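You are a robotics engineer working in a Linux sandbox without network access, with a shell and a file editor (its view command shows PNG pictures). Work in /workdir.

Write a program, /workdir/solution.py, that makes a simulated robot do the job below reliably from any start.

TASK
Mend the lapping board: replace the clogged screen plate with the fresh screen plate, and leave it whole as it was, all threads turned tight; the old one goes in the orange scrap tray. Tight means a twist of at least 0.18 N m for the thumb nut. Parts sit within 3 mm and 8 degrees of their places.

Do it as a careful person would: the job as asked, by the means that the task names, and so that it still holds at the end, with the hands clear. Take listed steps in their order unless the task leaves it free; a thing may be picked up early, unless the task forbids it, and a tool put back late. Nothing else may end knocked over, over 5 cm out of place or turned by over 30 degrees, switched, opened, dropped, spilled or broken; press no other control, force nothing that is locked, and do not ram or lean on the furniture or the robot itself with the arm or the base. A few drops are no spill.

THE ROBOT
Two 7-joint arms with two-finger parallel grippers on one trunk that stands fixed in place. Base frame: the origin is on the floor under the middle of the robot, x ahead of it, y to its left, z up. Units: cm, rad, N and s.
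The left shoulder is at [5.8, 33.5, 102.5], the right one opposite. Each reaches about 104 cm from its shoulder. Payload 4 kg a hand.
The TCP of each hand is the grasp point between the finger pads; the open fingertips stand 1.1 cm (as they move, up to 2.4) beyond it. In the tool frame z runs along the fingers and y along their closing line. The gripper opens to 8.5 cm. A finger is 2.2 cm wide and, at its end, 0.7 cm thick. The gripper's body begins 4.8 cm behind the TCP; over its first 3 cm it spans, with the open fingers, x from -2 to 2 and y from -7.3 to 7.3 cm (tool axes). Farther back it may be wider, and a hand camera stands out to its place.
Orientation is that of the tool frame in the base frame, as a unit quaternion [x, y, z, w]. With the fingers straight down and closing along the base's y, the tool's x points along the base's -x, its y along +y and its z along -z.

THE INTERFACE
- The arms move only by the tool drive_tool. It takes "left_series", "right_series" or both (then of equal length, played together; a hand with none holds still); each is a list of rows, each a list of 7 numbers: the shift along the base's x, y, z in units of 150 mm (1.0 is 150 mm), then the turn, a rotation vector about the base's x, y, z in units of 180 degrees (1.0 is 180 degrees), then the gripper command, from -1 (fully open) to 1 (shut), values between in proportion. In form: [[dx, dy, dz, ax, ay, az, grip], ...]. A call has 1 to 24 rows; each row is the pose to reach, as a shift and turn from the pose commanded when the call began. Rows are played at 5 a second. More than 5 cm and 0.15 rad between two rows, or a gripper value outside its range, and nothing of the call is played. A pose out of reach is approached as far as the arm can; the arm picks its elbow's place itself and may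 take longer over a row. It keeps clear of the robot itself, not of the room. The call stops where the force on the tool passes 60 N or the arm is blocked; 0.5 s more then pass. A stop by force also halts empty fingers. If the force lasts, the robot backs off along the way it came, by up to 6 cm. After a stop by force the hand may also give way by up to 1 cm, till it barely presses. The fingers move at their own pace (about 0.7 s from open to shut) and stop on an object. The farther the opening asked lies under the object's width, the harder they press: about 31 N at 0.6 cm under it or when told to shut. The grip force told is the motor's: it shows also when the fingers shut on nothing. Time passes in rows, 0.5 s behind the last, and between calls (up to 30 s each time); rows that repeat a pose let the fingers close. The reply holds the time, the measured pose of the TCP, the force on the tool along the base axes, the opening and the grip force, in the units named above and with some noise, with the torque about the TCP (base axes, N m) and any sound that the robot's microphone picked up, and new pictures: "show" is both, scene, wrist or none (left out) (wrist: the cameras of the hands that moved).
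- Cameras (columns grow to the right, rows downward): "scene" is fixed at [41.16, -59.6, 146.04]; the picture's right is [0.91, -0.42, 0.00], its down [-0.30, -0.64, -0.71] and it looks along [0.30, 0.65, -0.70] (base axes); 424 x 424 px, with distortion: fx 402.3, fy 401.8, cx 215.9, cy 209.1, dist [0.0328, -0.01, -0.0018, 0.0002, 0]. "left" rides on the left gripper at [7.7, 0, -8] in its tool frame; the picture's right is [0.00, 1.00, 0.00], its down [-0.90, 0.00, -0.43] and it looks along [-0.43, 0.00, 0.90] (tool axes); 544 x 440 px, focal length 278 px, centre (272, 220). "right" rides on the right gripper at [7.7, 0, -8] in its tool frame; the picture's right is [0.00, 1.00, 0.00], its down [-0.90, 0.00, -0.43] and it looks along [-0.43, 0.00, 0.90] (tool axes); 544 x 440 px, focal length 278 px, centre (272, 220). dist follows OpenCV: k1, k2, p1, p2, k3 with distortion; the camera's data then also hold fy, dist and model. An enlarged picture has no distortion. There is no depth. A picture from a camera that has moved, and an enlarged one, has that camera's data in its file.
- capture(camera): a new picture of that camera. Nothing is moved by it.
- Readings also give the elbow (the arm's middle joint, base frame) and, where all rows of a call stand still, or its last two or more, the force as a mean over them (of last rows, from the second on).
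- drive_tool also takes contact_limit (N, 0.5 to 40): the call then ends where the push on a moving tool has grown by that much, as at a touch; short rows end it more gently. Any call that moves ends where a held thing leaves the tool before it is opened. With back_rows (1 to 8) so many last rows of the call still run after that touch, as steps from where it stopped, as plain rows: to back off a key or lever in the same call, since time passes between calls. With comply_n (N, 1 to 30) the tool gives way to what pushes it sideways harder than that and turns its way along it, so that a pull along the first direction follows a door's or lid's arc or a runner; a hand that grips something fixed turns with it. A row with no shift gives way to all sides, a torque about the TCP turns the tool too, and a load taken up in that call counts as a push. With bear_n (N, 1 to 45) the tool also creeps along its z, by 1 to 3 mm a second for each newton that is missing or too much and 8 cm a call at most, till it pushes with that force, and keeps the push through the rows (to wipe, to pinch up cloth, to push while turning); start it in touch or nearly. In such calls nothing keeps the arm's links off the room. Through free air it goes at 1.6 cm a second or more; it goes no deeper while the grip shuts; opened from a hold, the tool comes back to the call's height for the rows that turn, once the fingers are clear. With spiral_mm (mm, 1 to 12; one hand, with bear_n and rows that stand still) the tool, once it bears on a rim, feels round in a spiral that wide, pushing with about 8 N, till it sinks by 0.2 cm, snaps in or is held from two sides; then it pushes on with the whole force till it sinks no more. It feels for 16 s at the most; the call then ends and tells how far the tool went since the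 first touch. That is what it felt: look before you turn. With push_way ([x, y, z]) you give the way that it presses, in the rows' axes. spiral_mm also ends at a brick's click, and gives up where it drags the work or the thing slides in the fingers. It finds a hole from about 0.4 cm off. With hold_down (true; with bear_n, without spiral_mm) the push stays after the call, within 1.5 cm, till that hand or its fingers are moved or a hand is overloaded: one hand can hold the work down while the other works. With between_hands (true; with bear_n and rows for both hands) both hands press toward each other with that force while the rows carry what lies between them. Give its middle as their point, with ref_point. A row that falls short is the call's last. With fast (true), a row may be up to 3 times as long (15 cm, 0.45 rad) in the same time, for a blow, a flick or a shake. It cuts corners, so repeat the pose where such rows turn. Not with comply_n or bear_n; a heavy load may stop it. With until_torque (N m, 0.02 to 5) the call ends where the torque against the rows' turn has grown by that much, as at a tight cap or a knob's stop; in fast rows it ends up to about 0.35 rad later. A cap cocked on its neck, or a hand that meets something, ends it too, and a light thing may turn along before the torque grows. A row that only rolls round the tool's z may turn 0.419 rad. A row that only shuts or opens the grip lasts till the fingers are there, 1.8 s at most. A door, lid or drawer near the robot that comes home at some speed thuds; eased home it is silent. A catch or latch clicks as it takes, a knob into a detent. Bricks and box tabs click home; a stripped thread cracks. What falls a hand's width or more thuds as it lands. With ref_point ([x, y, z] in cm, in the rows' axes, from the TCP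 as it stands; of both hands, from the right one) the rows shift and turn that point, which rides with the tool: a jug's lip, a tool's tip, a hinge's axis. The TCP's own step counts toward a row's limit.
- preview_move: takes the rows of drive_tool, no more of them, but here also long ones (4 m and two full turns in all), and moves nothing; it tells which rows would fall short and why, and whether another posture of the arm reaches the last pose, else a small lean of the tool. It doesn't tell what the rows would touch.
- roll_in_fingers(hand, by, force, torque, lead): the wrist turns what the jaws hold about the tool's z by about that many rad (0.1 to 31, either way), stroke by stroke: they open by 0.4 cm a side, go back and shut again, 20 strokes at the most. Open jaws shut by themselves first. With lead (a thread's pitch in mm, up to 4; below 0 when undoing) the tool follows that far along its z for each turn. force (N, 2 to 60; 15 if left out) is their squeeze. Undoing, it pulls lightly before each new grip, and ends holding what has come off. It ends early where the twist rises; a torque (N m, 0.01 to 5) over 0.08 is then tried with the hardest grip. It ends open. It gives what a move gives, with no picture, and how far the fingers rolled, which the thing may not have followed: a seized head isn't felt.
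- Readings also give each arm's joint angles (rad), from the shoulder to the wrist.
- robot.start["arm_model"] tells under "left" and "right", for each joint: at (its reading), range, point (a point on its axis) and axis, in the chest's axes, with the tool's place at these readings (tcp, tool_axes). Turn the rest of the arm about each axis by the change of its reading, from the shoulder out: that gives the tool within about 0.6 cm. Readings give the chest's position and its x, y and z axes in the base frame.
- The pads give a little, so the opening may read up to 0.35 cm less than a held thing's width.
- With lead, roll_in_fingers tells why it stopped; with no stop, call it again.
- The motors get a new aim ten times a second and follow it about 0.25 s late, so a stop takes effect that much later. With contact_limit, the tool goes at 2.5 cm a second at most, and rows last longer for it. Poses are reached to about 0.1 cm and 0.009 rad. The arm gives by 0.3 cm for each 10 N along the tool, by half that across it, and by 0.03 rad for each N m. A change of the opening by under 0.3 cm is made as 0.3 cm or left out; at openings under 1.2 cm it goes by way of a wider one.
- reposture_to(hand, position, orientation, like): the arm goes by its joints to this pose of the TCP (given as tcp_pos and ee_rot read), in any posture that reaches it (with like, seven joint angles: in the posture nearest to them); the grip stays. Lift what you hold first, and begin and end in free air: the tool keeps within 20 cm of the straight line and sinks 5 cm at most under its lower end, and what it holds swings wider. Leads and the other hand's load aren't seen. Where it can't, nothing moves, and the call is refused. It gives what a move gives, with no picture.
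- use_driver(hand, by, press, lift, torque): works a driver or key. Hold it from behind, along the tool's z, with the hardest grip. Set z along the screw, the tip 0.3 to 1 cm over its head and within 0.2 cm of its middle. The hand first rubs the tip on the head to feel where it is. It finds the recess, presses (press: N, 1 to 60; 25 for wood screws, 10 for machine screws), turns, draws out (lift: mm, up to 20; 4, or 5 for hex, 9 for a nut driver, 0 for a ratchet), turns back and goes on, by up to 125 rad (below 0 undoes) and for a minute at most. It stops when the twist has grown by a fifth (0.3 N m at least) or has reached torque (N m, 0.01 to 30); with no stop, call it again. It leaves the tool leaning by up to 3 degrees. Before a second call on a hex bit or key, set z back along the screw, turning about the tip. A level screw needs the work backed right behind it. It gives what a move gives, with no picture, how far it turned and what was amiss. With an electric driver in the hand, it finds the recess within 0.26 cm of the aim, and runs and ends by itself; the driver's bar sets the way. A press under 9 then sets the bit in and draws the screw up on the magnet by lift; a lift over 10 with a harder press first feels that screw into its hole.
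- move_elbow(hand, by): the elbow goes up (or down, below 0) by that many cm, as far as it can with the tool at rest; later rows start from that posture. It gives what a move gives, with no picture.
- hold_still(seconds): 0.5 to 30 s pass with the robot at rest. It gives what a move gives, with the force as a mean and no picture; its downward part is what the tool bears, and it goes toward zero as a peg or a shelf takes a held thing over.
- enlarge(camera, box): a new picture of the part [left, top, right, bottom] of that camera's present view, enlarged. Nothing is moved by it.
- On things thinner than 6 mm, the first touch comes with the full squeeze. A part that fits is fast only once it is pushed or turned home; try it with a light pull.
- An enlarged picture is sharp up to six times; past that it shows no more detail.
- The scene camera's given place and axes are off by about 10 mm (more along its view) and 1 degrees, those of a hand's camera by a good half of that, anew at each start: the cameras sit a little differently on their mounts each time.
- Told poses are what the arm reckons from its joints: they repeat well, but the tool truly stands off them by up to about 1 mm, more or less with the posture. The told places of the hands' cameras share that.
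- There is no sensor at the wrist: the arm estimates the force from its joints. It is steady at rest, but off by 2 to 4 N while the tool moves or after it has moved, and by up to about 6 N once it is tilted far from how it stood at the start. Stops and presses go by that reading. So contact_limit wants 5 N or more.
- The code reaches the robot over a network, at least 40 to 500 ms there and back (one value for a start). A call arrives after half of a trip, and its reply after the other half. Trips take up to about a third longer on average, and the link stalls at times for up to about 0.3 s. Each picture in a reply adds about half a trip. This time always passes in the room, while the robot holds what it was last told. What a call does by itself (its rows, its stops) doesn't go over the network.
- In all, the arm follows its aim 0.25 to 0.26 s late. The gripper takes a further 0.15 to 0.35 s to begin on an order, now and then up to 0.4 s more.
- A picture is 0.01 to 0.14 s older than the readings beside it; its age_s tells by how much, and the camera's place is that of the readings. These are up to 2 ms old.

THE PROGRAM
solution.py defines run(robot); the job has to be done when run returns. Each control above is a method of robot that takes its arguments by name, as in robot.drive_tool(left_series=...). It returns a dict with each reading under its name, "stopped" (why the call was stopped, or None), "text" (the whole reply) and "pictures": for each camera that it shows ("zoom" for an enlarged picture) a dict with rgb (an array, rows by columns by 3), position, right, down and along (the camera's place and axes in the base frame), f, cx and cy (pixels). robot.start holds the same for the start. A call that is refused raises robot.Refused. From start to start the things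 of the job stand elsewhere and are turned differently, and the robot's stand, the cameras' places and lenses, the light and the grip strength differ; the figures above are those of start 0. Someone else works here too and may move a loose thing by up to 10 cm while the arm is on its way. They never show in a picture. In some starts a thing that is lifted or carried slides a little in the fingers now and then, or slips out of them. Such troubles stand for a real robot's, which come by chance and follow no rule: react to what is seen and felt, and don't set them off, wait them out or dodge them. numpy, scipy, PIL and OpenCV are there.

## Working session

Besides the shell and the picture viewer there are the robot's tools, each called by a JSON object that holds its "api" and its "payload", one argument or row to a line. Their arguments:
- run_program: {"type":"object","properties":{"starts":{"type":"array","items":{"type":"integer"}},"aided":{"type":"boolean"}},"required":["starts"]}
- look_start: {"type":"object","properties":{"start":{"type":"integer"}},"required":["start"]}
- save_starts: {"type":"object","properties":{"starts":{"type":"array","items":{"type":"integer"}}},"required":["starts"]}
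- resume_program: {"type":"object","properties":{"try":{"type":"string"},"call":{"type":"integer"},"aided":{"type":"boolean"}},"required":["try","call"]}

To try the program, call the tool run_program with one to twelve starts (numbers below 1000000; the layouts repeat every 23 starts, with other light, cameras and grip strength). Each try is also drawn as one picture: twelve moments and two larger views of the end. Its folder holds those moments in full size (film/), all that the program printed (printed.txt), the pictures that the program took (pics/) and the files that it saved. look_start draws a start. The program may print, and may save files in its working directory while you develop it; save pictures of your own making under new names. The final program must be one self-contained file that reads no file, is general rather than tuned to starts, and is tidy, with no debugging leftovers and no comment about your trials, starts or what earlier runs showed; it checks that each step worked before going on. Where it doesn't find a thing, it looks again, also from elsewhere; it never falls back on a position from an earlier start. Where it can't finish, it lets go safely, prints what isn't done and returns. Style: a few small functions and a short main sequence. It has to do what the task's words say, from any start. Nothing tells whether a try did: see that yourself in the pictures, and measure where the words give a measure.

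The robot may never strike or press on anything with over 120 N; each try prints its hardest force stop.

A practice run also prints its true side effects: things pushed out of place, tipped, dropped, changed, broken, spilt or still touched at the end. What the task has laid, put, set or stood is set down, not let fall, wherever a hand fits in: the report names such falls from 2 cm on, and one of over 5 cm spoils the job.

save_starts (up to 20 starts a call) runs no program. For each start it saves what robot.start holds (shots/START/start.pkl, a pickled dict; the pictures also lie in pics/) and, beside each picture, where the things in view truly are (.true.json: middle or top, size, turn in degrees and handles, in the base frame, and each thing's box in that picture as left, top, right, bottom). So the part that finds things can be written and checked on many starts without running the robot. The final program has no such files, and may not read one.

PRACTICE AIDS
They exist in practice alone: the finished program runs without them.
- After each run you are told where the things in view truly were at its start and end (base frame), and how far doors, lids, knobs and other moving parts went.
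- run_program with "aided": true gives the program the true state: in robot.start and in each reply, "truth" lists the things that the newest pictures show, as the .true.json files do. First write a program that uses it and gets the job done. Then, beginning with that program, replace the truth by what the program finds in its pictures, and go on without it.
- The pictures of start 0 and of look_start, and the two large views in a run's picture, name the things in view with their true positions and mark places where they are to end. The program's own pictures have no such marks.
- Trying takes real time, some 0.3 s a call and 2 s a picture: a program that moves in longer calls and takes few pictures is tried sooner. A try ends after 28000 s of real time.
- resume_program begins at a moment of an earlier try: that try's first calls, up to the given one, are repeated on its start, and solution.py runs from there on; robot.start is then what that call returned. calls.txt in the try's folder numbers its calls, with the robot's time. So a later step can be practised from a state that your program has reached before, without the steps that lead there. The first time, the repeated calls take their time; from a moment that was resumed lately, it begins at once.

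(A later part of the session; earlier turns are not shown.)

```bash
cd /workdir; wc -l src/*.py dev/*.py; cat dev/build.sh
```

```text
   75 src/a_geom.py
  106 src/b_shapes.py
  196 src/c_vision.py
  186 src/d_hand.py
  419 src/e_job.py
   83 dev/base.py
   17 dev/e1.py
   21 dev/e2.py
   25 dev/e3.py
   17 dev/e4.py
   39 dev/e5.py
   42 dev/e6.py
   43 dev/e7.py
   17 dev/e8.py
   18 dev/lib.py
   16 dev/mont.py
   25 dev/ortho.py
   28 dev/t1.py
   24 dev/t2.py
    9 dev/t3.py
   45 dev/t4.py
   26 dev/t5.py
    7 dev/t6.py
   20 dev/t7.py
   93 dev/wrap.py
    7 dev/x1.py
 1604 total
#!/bin/bash
# build.sh            -> clean solution;  build.sh dev [extra.py] -> with the logging wrapper
cd /workdir
cat src/[a-z]_*.py > clean.py
if [ "$1" = dev ]; then cat clean.py dev/wrap.py $2 > solution.py; else cp clean.py solution.py; fi
python3 -m py_compile solution.py && python3 -m pyflakes clean.py 2>/dev/null; wc -l clean.py
```

```bash
cd /workdir; cat src/a_geom.py src/b_shapes.py src/c_vision.py
```

```text
"""Replace the screen plate of the lapping board.

Lengths are in cm and angles in rad. A pose is a 4x4 matrix in the base frame. The frame of a part
lies in its top face; the board's x runs from stud to stud and its y points to the fence side.
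"""
from dataclasses import dataclass
from itertools import product

import cv2
import numpy as np
from scipy.optimize import least_squares
from scipy.spatial.transform import Rotation

PI = np.pi
UP = np.array([0.0, 0.0, 1.0])


class Mishap(Exception):
    """Something went amiss that another attempt may mend."""


class Trouble(Exception):
    """A step could not be finished."""


# ---------------------------------------------------------------- poses

def pose(xyz=(0, 0, 0), yaw=0.0, pitch=0.0, roll=0.0):
    m = np.eye(4)
    m[:3, :3] = Rotation.from_euler("ZYX", [yaw, pitch, roll]).as_matrix()
    m[:3, 3] = xyz
    return m


def twist(v):
    """Poses for rows of a shift and a rotation vector."""
    v = np.asarray(v, float)
    m = np.zeros(v.shape[:-1] + (4, 4))
    m[..., :3, :3] = Rotation.from_rotvec(v[..., 3:]).as_matrix()
    m[..., :3, 3] = v[..., :3]
    m[..., 3, 3] = 1
    return m


def apply(m, points):
    return np.asarray(points, float) @ np.swapaxes(m[..., :3, :3], -1, -2) + (m[:3, 3] if m.ndim == 2 else m[:, None, :3, 3])


def shifted(m, by):
    return pose(by) @ m


def rotvec(m):
    return Rotation.from_matrix(m[:3, :3]).as_rotvec()


def yaw_of(m):
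    return np.arctan2(m[1, 0], m[0, 0])


def tilt_of(m):
    return np.arccos(np.clip(abs(m[2, 2]), 0, 1))


def wrap(angle, period=2 * PI):
    return (angle + period / 2) % period - period / 2


def apart(a, b):
    """Distance between two poses as seen from above."""
    return np.linalg.norm(a[:2, 3] - b[:2, 3])


inv = np.linalg.inv



# ---------------------------------------------------------------- the things of the job

def line(a, b, z, side=False, gap=0.25):
    """Edge samples (point, direction, normal); the lower edge of a side counts only while that side is seen."""
    a, b = np.array([*a, z], float), np.array([*b, z], float)
    count = max(int(np.linalg.norm(b - a) / gap), 2)
    along = (b - a) / np.linalg.norm(b - a)
    points = a + np.outer((np.arange(count) + 0.5) / count, b - a)
    return np.hstack([points, np.tile(np.r_[along, side * np.cross(along, UP)], (count, 1))])


def oblong(x0, x1, y0, y1, z, side=False, gap=0.25):
    corners = [(x0, y0), (x1, y0), (x1, y1), (x0, y1)]
    return np.vstack([line(corners[i - 1], corners[i], z, side, gap) for i in range(4)])


def block(x0, x1, y0, y1, height, gap=0.25):
    return np.vstack([oblong(x0, x1, y0, y1, 0, gap=gap), oblong(x0, x1, y0, y1, -height, True, 2 * gap)])


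def ring(radius, z, x=0.0, side=False, count=32):
    angle = np.arange(count) * 2 * PI / count
    out = np.column_stack([np.cos(angle), np.sin(angle), 0 * angle])
    return np.hstack([radius * out + [x, 0, z], np.cross(UP, out), side * out])


def patch(x0, x1, y0, y1, gap=0.4):
    """Points that cover a rectangle."""
    xs, ys = (np.linspace(a, b, int((b - a) / gap) + 2) for a, b in ((x0, x1), (y0, y1)))
    return np.array(list(product(xs, ys, [0.0])))


@dataclass
class Grip:
    width: float
    depth: float            # of the fingertips under the top face
    deepest: float          # the same for the lower corner of a leaning finger
    y: float = 0.0
    shift: float = 0.0      # toward the camera, so that it sees the nearer hole of a long part


@dataclass(eq=False)
class Shape:
    size: tuple
    turns: int              # in how many positions per turn it looks the same
    edges: list
    tints: list = ()        # a colour with the points of the top face that have it
    grip: Grip = None

    def __post_init__(self):
        self.edges = np.vstack(self.edges)
        self.long = self.size[0] > 10
        self.high = np.array([self.size[0] / 2, self.size[1] / 2, 0])
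        self.low = -self.high - self.size[2] * UP
        self.corners = np.array(list(product(*zip(self.low, self.high))))

    def alike(self, at):
        return [at @ pose(yaw=2 * PI * k / self.turns) for k in range(self.turns)]


@dataclass(eq=False)
class Thing:
    name: str
    shape: Shape
    seat: np.ndarray = None     # its place on the board
    seated: bool = False
    at: np.ndarray = None


TABLE, BASE_TOP, STUD_TIP, TRAY_RIM, TRAY_FLOOR, REST_TOP = 74.0, 75.2, 81.0, 76.8, 74.4, 75.2
STUD_X, THREAD_PITCH, THREAD_LENGTH, FENCE_TIPS_BY = 10.0, 0.1, 0.65, 0.245
ROUND = 12

# A colour: the logarithms of red over green, blue over green and green, less those of the table; then a tolerance.
BLUE, RED, ORANGE = (-0.19, 0.27, -0.7, 0.22), (0.66, 0.02, -0.9, 0.33), (0.49, -0.45, -0.45, 0.3)
GREEN, BRASS, GREY = (-0.5, -0.17, -0.3, 0.3), (0.15, -0.55, -0.1, 0.33), (-0.03, 0.08, 0.0, 0.22)
WOOD, MESH = (0.11, -0.19, -0.2, 0.15), (0.02, 0.0, -0.75, 0.14)

PLATE_EDGES = [block(-11.6, 11.6, -2.8, 2.8, 0.8), ring(0.4, 0, STUD_X), ring(0.4, 0, -STUD_X),
               line((8.78, -2.8), (8.78, 2.8), 0), line((-8.78, -2.8), (-8.78, 2.8), 0)]
PLATE_ENDS = np.vstack([patch(9.2, 11.2, -2.4, 2.4), patch(-11.2, -9.2, -2.4, 2.4)])
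PLATE_GRIP = Grip(5.6, 0.8, 1.3, shift=1.2)

OLD_PLATE = Shape((23.2, 5.6, 0.8), 2, PLATE_EDGES, [(GREEN, patch(-6, 6, -1.6, 1.6))], PLATE_GRIP)
FRESH_PLATE = Shape((23.2, 5.6, 0.8), 2, PLATE_EDGES, [(MESH, patch(-8, 8, -2, 2)), (WOOD, PLATE_ENDS)], PLATE_GRIP)
FENCE = Shape((23.0, 5.6, 1.9), 1,
              [block(8.5, 11.5, -2.8, 2.8, 0.8), block(-11.5, -8.5, -2.8, 2.8, 0.8), block(-8.5, 8.5, 1.6, 2.8, 1.9),
               ring(0.42, 0, STUD_X), ring(0.42, 0, -STUD_X)],
              [(RED, np.vstack([PLATE_ENDS, patch(-8, 8, 2, 2.4)]))], Grip(1.2, 1.5, 1.6, y=2.2, shift=2.5))
CLAMP = Shape((4.4, 2.8, 1.2), 2, [block(-2.18, 2.18, -1.38, 1.38, 1.2, 0.12), ring(0.4, 0)],
              [(GREY, patch(-1.8, 1.8, -1, 1))], Grip(2.8, 1.05, 1.05))
COLLAR = Shape((2.1, 2.1, 0.8), ROUND,
               [ring(0.335, -0.08), ring(0.42, 0), ring(1.05, 0, count=48), ring(1.05, -0.8, side=True)],
               [(GREY, ring(0.75, 0)[:, :3])], Grip(2.1, 0.68, 0.68))
NUT = Shape((2.9, 2.9, 1.5), ROUND, [ring(0.35, 0), ring(1.335, 0, count=48), ring(1.41, -0.1, side=True, count=48)],
            [(BRASS, ring(0.9, 0)[:, :3])], Grip(2.85, 1.35, 1.35))
STUD = Shape((0.6, 0.6, 4.8), ROUND, [ring(0.2, 0), ring(0.3, -0.1)])
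BOARD = Shape((26.2, 10.0, 1.2), 1,
              [block(-13.1, 13.1, -5, 5, 1.2), oblong(-5.05, 5.05, 3.35, 4.65, 0), oblong(-5.05, 5.05, -4.7, -3.4, 0)],
              [(BLUE, np.vstack([patch(6, 12.5, -4.6, -3.6), patch(-12.5, -6, -4.6, -3.6),
                                 patch(6, 12.5, 3.6, 4.6), patch(-12.5, -6, 3.6, 4.6)])),
               (RED, patch(-4.6, 4.6, 3.6, 4.4))])
TRAY = Shape((28.5, 11.5, 2.8), 2, [oblong(-14.25, 14.25, -5.75, 5.75, 0)],
             [(ORANGE, np.vstack([patch(-13, 13, -5, -4), patch(-13, 13, 4, 5)]))])

# ---------------------------------------------------------------- seeing

class View:
    """A picture with the pose of its camera. Whatever lies behind one of the boxes is left out of fits."""

    def __init__(self, picture, correction, boxes=()):
        self.told = np.eye(4)
        self.told[:3] = np.column_stack([picture[k] for k in ("right", "down", "along", "position")])
        self.camera = self.told @ correction
        self.focal, self.centre = picture["f"], np.array([picture["cx"], picture["cy"]]) - 0.5
        self.rgb = picture["rgb"]
        self.tone = cv2.GaussianBlur(np.log(self.rgb.astype(np.float32) + 16), (0, 0), 0.9)
        self.boxes = list(boxes)

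    def project(self, points):
        p = (points - self.camera[:3, 3]) @ self.camera[:3, :3]
        return self.centre + self.focal * p[..., :2] / np.maximum(p[..., 2:], 0.1)

    def inside(self, pixels, margin=3):
        return np.all((pixels > margin) & (pixels < np.array(self.rgb.shape[1::-1]) - 1 - margin), axis=-1)

    def clear(self, points):
        """Which points are not behind a box; a box is a pose with its lowest and highest corner."""
        free = np.ones(points.shape[:-1], bool)
        for frame, low, high in self.boxes:
            eye = apply(inv(frame), self.camera[:3, 3])
            ray = apply(inv(frame), points) - eye + 1e-9
            a, b = (low - eye) / ray, (high - eye) / ray
            free &= np.minimum(a, b).max(-1).clip(0) > np.maximum(a, b).min(-1).clip(max=0.995)
        return free

    def shown(self, edges, at):
        """The edge samples of a thing at this pose that face the camera and are not hidden."""
        points = apply(at, edges[:, :3])
        facing = np.sum(edges[:, 6:] @ at[:3, :3].T * (self.camera[:3, 3] - points), axis=1) >= 0
        return edges[facing & self.clear(points)]

    def trace(self, edges, at):
        """Pixels and unit normals of edge samples."""
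        pixels = self.project(apply(at, edges[:, :3]))
        along = self.project(apply(at, edges[:, :3] + 0.01 * edges[:, 3:6])) - pixels
        along /= np.linalg.norm(along, axis=-1, keepdims=True) + 1e-12
        return pixels, along[..., ::-1] * [1, -1]


def sample(image, pixels, border=cv2.BORDER_REPLICATE):
    pixels = pixels.astype(np.float32)
    return cv2.remap(image, pixels[..., 0], pixels[..., 1], cv2.INTER_LINEAR, borderMode=border)


def edge_directions(tone, blur):
    """The doubled angle of the edges near each pixel, as a vector that is short where there is no clear edge."""
    gx, gy = (cv2.Sobel(tone, cv2.CV_32F, *d, scale=1 / 8) for d in ((1, 0), (0, 1)))
    xx, yy, xy = ((a * b).sum(-1) for a, b in ((gx, gx), (gy, gy), (gx, gy)))
    strength = xx + yy + 3 * np.median(xx + yy) + 1e-4
    return cv2.GaussianBlur(np.dstack([xx - yy, 2 * xy]) / strength[..., None], (0, 0), blur)


def pixel_motion(view, edges, at):
    """How far each edge sample moves across itself for a unit step along or about each axis of the thing."""
    pixels, normals = view.trace(edges, at)
    moved = view.project(apply(at @ twist(1e-3 * np.eye(6)), edges[:, :3]))
    return np.sum((moved - pixels) * normals, axis=-1).T / 1e-3


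def rough_poses(view, edges, guess, span, count=3):
    """The best few of a grid of poses within the span, and the grid's step in pixels."""
    reach = span * np.sqrt(np.mean(pixel_motion(view, edges, guess) ** 2, axis=0))
    step = 2.0
    while np.prod(2 * np.round(reach / step) + 1) > 20000:
        step *= 1.15
    counts = np.round(reach / step).astype(int)
    grid = np.array(list(product(*(range(-n, n + 1) for n in counts))))
    poses = guess @ twist(grid * span / np.maximum(counts, 1))
    pixels, normals = view.trace(edges[::len(edges) // 130 + 1], poses)
    found = sample(edge_directions(view.tone, 0.7 * step), pixels, cv2.BORDER_CONSTANT)
    score = np.mean(found[..., 0] * (2 * normals[..., 0] ** 2 - 1) + found[..., 1] * 2 * normals.prod(-1), axis=1)
    best = []
    for _ in range(min(count, len(grid))):
        best.append(np.argmax(score))
        score[np.abs(grid - grid[best[-1]]).max(axis=1) <= 1] = -1
    return poses[best], step


def edge_offsets(view, pixels, normals, width):
    """For each sample the way in pixels to the clearest edge nearby, and how clear that edge is (0 to 1)."""
    ways = np.arange(-np.ceil(width) - 2, np.ceil(width) + 2.5)
    line = pixels[:, None] + ways[:, None] * normals[:, None]
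    profile = np.mean([sample(view.tone, line + k * normals[:, None, ::-1] * [1, -1]) for k in (-2, -1, 0, 1, 2)], axis=0)
    slope = np.linalg.norm(profile[:, 2:] - profile[:, :-2], axis=-1)
    left, peak, right = slope[:, :-2], slope[:, 1:-1], slope[:, 2:]
    clarity = ((peak >= left) & (peak > right)) * peak ** 2 / (peak ** 2 + 0.05 ** 2)
    pick = np.arange(len(pixels)), np.argmax(np.sqrt(clarity * peak) * np.exp(-(ways[2:-2] / width) ** 2), axis=1)
    between = 0.5 * (right - left) / (2 * peak - left - right).clip(1e-6)
    return ways[2:-2][pick[1]] + between[pick].clip(-0.5, 0.5), clarity[pick] * view.inside(pixels)


def refine(view, edges, start, guess, span, step):
    """Pull the outline onto the edges of the picture; gives the pose and the share of the outline that was found."""
    at, free = start, span > 0
    for width in np.geomspace(2 * step + 1, 2.0, 8):
        offsets, clarity = edge_offsets(view, *view.trace(edges, at), width)
        motion = pixel_motion(view, edges, at)[:, free]
        off = inv(guess) @ at
        off = np.r_[off[:3, 3], rotvec(off)][free]
        change = np.zeros(6)
        for _ in range(3):
            weight = clarity / (1 + ((offsets - motion @ change[free]) / (0.5 * width)) ** 2) ** 2 * 20 / len(edges)
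            prior = 1 / span[free] ** 2
            change[free] = np.linalg.solve(motion.T * weight @ motion + np.diag(prior), motion.T @ (weight * offsets) - prior * off)
        at = at @ twist(change)
    pixels, normals = view.trace(edges, at)
    offsets, clarity = edge_offsets(view, pixels, normals, 2.0)
    return at, np.sum(clarity * np.exp(-(offsets / 1.5) ** 2)) / max(view.inside(pixels).sum(), 0.4 * len(edges))


def fit(view, edges, guess, span):
    """The pose near the guess whose outline matches the picture best, and how well (0 to 1).

    The span tells how far to search along and about the thing's own axes.
    """
    span = np.array(span, float)
    edges = view.shown(edges, guess)
    if len(edges) < 12 or view.inside(view.trace(edges, guess)[0]).sum() < 12:
        return guess, 0.0
    starts, step = rough_poses(view, edges, guess, span)
    return max((refine(view, edges, start, guess, span, step) for start in starts), key=lambda result: result[1])



# ---------------------------------------------------------------- searching

PLAN_CELL = 0.5


def floor_plan(z, cell):
    """Points on a level plane over the whole workplace; rows run along y and columns along x."""
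    x, y = np.meshgrid(np.arange(40, 98, cell), np.arange(-56, 68, cell))
    return np.dstack([x, y, np.full_like(x, z)])


def from_above(view, points):
    """Tone of the picture at the points, less that of the table, and which of the points it shows."""
    pixels = view.project(points)
    seen = view.inside(pixels) & view.clear(points)
    tone = sample(view.tone, pixels)
    bright = seen & (tone[..., 1] > np.percentile(tone[seen][:, 1], 85) - 0.5)
    return tone - np.median(tone[bright], axis=0), seen


def likeness(tone, colour):
    red, green, blue = np.moveaxis(tone, -1, 0)
    gap = (red - green - colour[0]) ** 2 + (blue - green - colour[1]) ** 2 + (0.25 * (green - colour[2])) ** 2
    return np.exp(-gap / colour[3] ** 2)


def bare_table(view):
    """Which cells of the floor plan the picture shows as bare table, and which it shows at all."""
    tone, seen = from_above(view, floor_plan(TABLE, PLAN_CELL))
    return seen & (likeness(tone, (0, 0, -0.1, 0.13)) > 0.4), seen


def stamp(points, cell, weights=1.0):
    """A pattern of points as a small picture around their origin."""
    cells = np.round(points[:, :2] / cell).astype(int)
    half = np.abs(cells).max()
    picture = np.zeros((2 * half + 1, 2 * half + 1), np.float32)
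    np.add.at(picture, (cells[:, 1] + half, cells[:, 0] + half), weights / len(cells))
    return picture


def search(view, shape, z, near, others=()):
    """The best match in outline and colour of a level thing anywhere in the picture, away from the others."""
    cell = max(0.12, shape.size[0] / 80)
    points = floor_plan(z, cell)
    tone, seen = from_above(view, points)
    edges = shape.edges[shape.edges[:, 2] == 0]
    directions = edge_directions(tone, 1.0) * seen[..., None]
    colours = [likeness(tone, colour) * seen for colour, _ in shape.tints]
    allowed = np.ones(seen.shape) if near is None else 1 / (1 + (np.linalg.norm(points - near, axis=-1) / 40) ** 2)
    for other in others:
        allowed[np.linalg.norm(points[..., :2] - other[:2, 3], axis=-1) < 1.5] = 0
    best = None, 0.0
    for yaw in np.arange(0, 2 * PI / shape.turns, 3.5 * cell / shape.size[0]):
        def mean_under(layer, local, weights=1.0):
            return cv2.filter2D(layer, -1, stamp(apply(pose(yaw=yaw), local), cell, weights), borderType=cv2.BORDER_CONSTANT)

        angle = 2 * (np.arctan2(edges[:, 4], edges[:, 3]) + yaw)
        score = -allowed * (mean_under(directions[..., 0], edges[:, :3], np.cos(angle))
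                            + mean_under(directions[..., 1], edges[:, :3], np.sin(angle)))
        for colour, (_, local) in zip(colours, shape.tints):
            score *= np.sqrt(mean_under(colour, local).clip(0))
        if score.max() > best[1]:
            best = pose(points[np.unravel_index(score.argmax(), score.shape)], yaw), score.max()
    return best
```

```bash
cd /workdir; cat src/d_hand.py
```

```text
# ---------------------------------------------------------------- moving

FLIP = np.diag([-1.0, 1.0, -1.0])
CAMERA = np.array([[0, 0.903, 0.43, -7.7], [1, 0, 0, 0], [0, 0.43, -0.903, 8], [0, 0, 0, 1]])
WRIST, REACH, YAW_RANGE = 30.95, 72.5, 2.5
CLEAR = STUD_TIP + 1.3
WIDE_OPEN, FINGER_ROOM = 8.5, 1.4


def finger_length(width):
    """How far the fingertips stand beyond the TCP at this opening."""
    return 2.38 - 0.023 * (width - 1.2) ** 2


class Hand:
    """An arm with its gripper and camera. In the hand's frame z points to the wrist and the camera lies toward -x."""

    def __init__(self, robot, side, sign):
        self.robot, self.side = robot, side
        self.shoulder = np.add(robot.start["chest position"], [5.8, 33.5 * sign, 0])
        self.rest, self.middle_yaw = (40, 42 * sign, 100), 2.8 * sign
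        self.correction, self.calibrated = np.eye(4), False
        self.opening, self.load, self.hold = WIDE_OPEN, None, None
        self.read(robot.start)

    def read(self, reply):
        self.at = pose(reply[self.side + "_tcp_pos"])
        self.at[:3, :3] = Rotation.from_quat(reply[self.side + "_ee_rot"]).as_matrix() @ FLIP
        self.width = reply[self.side + "_gripper_width"]
        if self.load:
            self.load.at = self.at @ self.hold
            if self.width < self.load.shape.grip.width - 0.6:
                thing, self.load = self.load, None
                raise Mishap(f"the {thing.name} has left the fingers")
        return reply

    def coordinates(self, at):
        yaw, pitch, roll = Rotation.from_matrix(at[:3, :3]).as_euler("ZYX")
        return np.r_[at[:3, 3], self.middle_yaw + wrap(yaw - self.middle_yaw), pitch, roll]

    def stretch(self, at):
        return np.linalg.norm(at[:3, 3] + WRIST * at[:3, 2] - self.shoulder)

    def strain(self, at):
        """How awkward a pose is for the arm; over 100 where it can't be taken."""
        stretch, turn = self.stretch(at), abs(wrap(yaw_of(at) - self.middle_yaw))
        return 100 * (stretch > REACH or turn > YAW_RANGE) + 0.3 * max(stretch - REACH + 3, 0) + 0.3 * turn

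    def effort(self, at):
        return self.strain(at) + 0.2 * abs(self.coordinates(at)[3] - self.coordinates(self.at)[3])

    def pose_for(self, goal):
        """The easiest pose of the hand that brings its load to the goal."""
        options = [alike @ inv(self.hold) for alike in self.load.shape.alike(goal)]
        return min(options, key=lambda at: self.effort(self.raised(at)))

    def within_reach(self, at):
        arm = at[:3, 3] + WRIST * at[:3, 2] - self.shoulder
        share = np.sqrt(REACH ** 2 - arm[2] ** 2) / np.linalg.norm(arm[:2])
        return shifted(at, min(share - 1, 0) * arm * [1, 1, 0])

    def outward(self, at):
        """The yaw at which the camera stands on the side away from the shoulder."""
        way = self.shoulder - at[:3, 3]
        return np.arctan2(way[1], way[0])

    def raised(self, at, floor=CLEAR):
        """The pose, lifted till fingers and load pass over everything."""
        points = [apply(at, [(-1.1, 0, -2.4), (1.1, 0, -2.4)])]
        if self.load:
            points.append(apply(at @ self.hold, self.load.shape.corners))
        return shifted(at, max(floor - np.vstack(points)[:, 2].min(), 0) * UP)

    def drive(self, steps, **limits):
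        """Play shifts and turns that count from the present pose; gives why that was stopped, if it was."""
        rows = [[*map(float, np.divide(step, [15, 15, 15, PI, PI, PI])), 1 - 2 * self.opening / WIDE_OPEN] for step in steps]
        return self.read(self.robot.drive_tool(**{self.side + "_series": rows}, **limits))["stopped"]

    def go(self, target):
        count = 99
        while count > 22:
            start = self.coordinates(self.at)
            change = self.coordinates(target) - start
            count = int(max(np.linalg.norm(change[:3]) / 4, np.linalg.norm(change[3:]) / 0.12)) + 1
            path = [pose(c[:3], *c[3:]) for c in start + np.outer(np.arange(1, min(count, 22) + 1) / count, change)]
            steps = [np.r_[p[:3, 3] - start[:3], rotvec(p @ inv(self.at))] for p in path]
            if self.drive(steps + steps[-1:]):
                raise Mishap(f"the {self.side} arm was stopped on its way")

    def align(self, target):
        for _ in range(3):
            if apart(self.at, target) > 0.035 or np.linalg.norm(rotvec(target @ inv(self.at))) > 0.005:
                self.go(target)

    def travel(self, target):
        if self.raised(self.at)[2, 3] > self.at[2, 3] + 0.3:
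            self.go(self.raised(self.at))
        self.go(self.raised(target))

    def push(self, by, force):
        """A slow straight move that ends at a touch; gives whether it went all the way."""
        count = min(int(np.linalg.norm(by) / 0.4) + 1, 24)
        return not self.drive([np.r_[by, 0, 0, 0] * (k + 1) / count for k in range(count)], contact_limit=force)

    def feel_to(self, z, force):
        """Go up or down to this height, trying on after a touch while that gains way; gives the way left."""
        for _ in range(4):
            before = self.at[2, 3]
            if self.push((z - before) * UP, force) or abs(self.at[2, 3] - before) < 0.3 or abs(self.at[2, 3] - z) < 0.5:
                break
        return abs(self.at[2, 3] - z)

    def set_fingers(self, opening):
        self.opening = opening
        self.drive([np.zeros(6)])

    def stroke(self, angle, rise, opening, **limits):
        """Set the fingers, then roll the wrist."""
        self.opening, count = opening, int(abs(angle) / 0.4) + 1
        return self.drive([np.array([0, 0, rise, 0, 0, angle]) * k / count for k in range(count + 1)], **limits)

    def straddle(self, target, thing):
        """Bring the open fingers down around the thing."""
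        self.travel(target)
        self.align(self.raised(target))
        if self.feel_to(target[2, 3], 7) > 0.25:
            raise Mishap(f"the fingers met something above the {thing.name}")

    def check_width(self, thing):
        if abs(self.width - thing.shape.grip.width) > 0.4:
            raise Mishap(f"the fingers have not got the {thing.name}")

    def take(self, thing, hold):
        self.check_width(thing)
        self.load, self.hold, thing.seated = thing, hold, False
        thing.at = self.at @ hold

    def let_go(self):
        self.load = None
        self.set_fingers(min(self.width + FINGER_ROOM, WIDE_OPEN))

    def retire(self):
        if np.linalg.norm(self.at[:3, 3] - self.rest) > 3:
            self.travel(shifted(self.at, max(90 - self.at[2, 3], 0) * UP - 0.15 * (self.at[:3, 3] - self.shoulder) * [1, 1, 0]))
            self.go(pose(self.rest, self.middle_yaw))

    def boxes(self, thing):
        """What of the hand and its load may hide that thing from the camera."""
        half, tip = self.width / 2, -finger_length(self.width)
        own = [((-2, -7.3, 4.8), (2, 7.3, 15)), ((-1.2, half, tip), (1.2, half + 1.3, 2)), ((-1.2, -half - 1.3, tip), (1.2, -half, 2)),
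               ((-1.8, half, 1), (1.8, 7.5, 9)), ((-1.8, -7.5, 1), (1.8, -half, 9))]
        boxes = [(self.at, np.array(low), np.array(high)) for low, high in own]
        if self.load and self.load is not thing:
            boxes.append((self.load.at, self.load.shape.low - 0.3, self.load.shape.high + 0.3))
        return boxes

    def view(self, thing=None, margin=0.0):
        """A new picture: the whole view, or the part around a thing."""
        if thing is None:
            picture = self.read(self.robot.capture(camera=self.side))["pictures"][self.side]
        else:
            local = np.vstack([thing.shape.edges[:, :3] + margin * np.array([x, y, 0]) for x in (-1, 1) for y in (-1, 1)])
            points = apply(inv(self.at @ CAMERA @ self.correction) @ thing.at, local)
            pixels = (272, 220) + 278 * points[:, :2] / points[:, 2:].clip(1)
            low, high = pixels.min(0).clip(0, (544, 440)), pixels.max(0).clip(0, (544, 440))
            size = np.clip(np.max((high - low) / (544, 440)), 1 / 6, 1) * np.array([544, 440])
            corner = ((low + high - size) / 2).clip(0, (544, 440) - size)
            box = [float(v) for v in np.floor(np.r_[corner, corner + size])]
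            picture = self.read(self.robot.enlarge(camera=self.side, box=box))["pictures"]["zoom"]
        return View(picture, self.correction, self.boxes(thing))

    def measure(self, thing, span, least=0.4):
        """Bring the thing's pose up to date from a new picture; gives whether it was seen."""
        view = self.view(thing, span[0] + 0.4)
        at, score = fit(view, thing.shape.edges, thing.at, span)
        if score >= least:
            thing.at = at
        return score >= least

    def study_load(self):
        """See how the load sits in the fingers, since it may have slid."""
        tipping = 0.15
        self.measure(self.load, (0.8, 0.1, 0.5, 0, tipping, 0.02 * (self.load.shape.turns != ROUND)), 0.3)
        self.hold = inv(self.at) @ self.load.at
```

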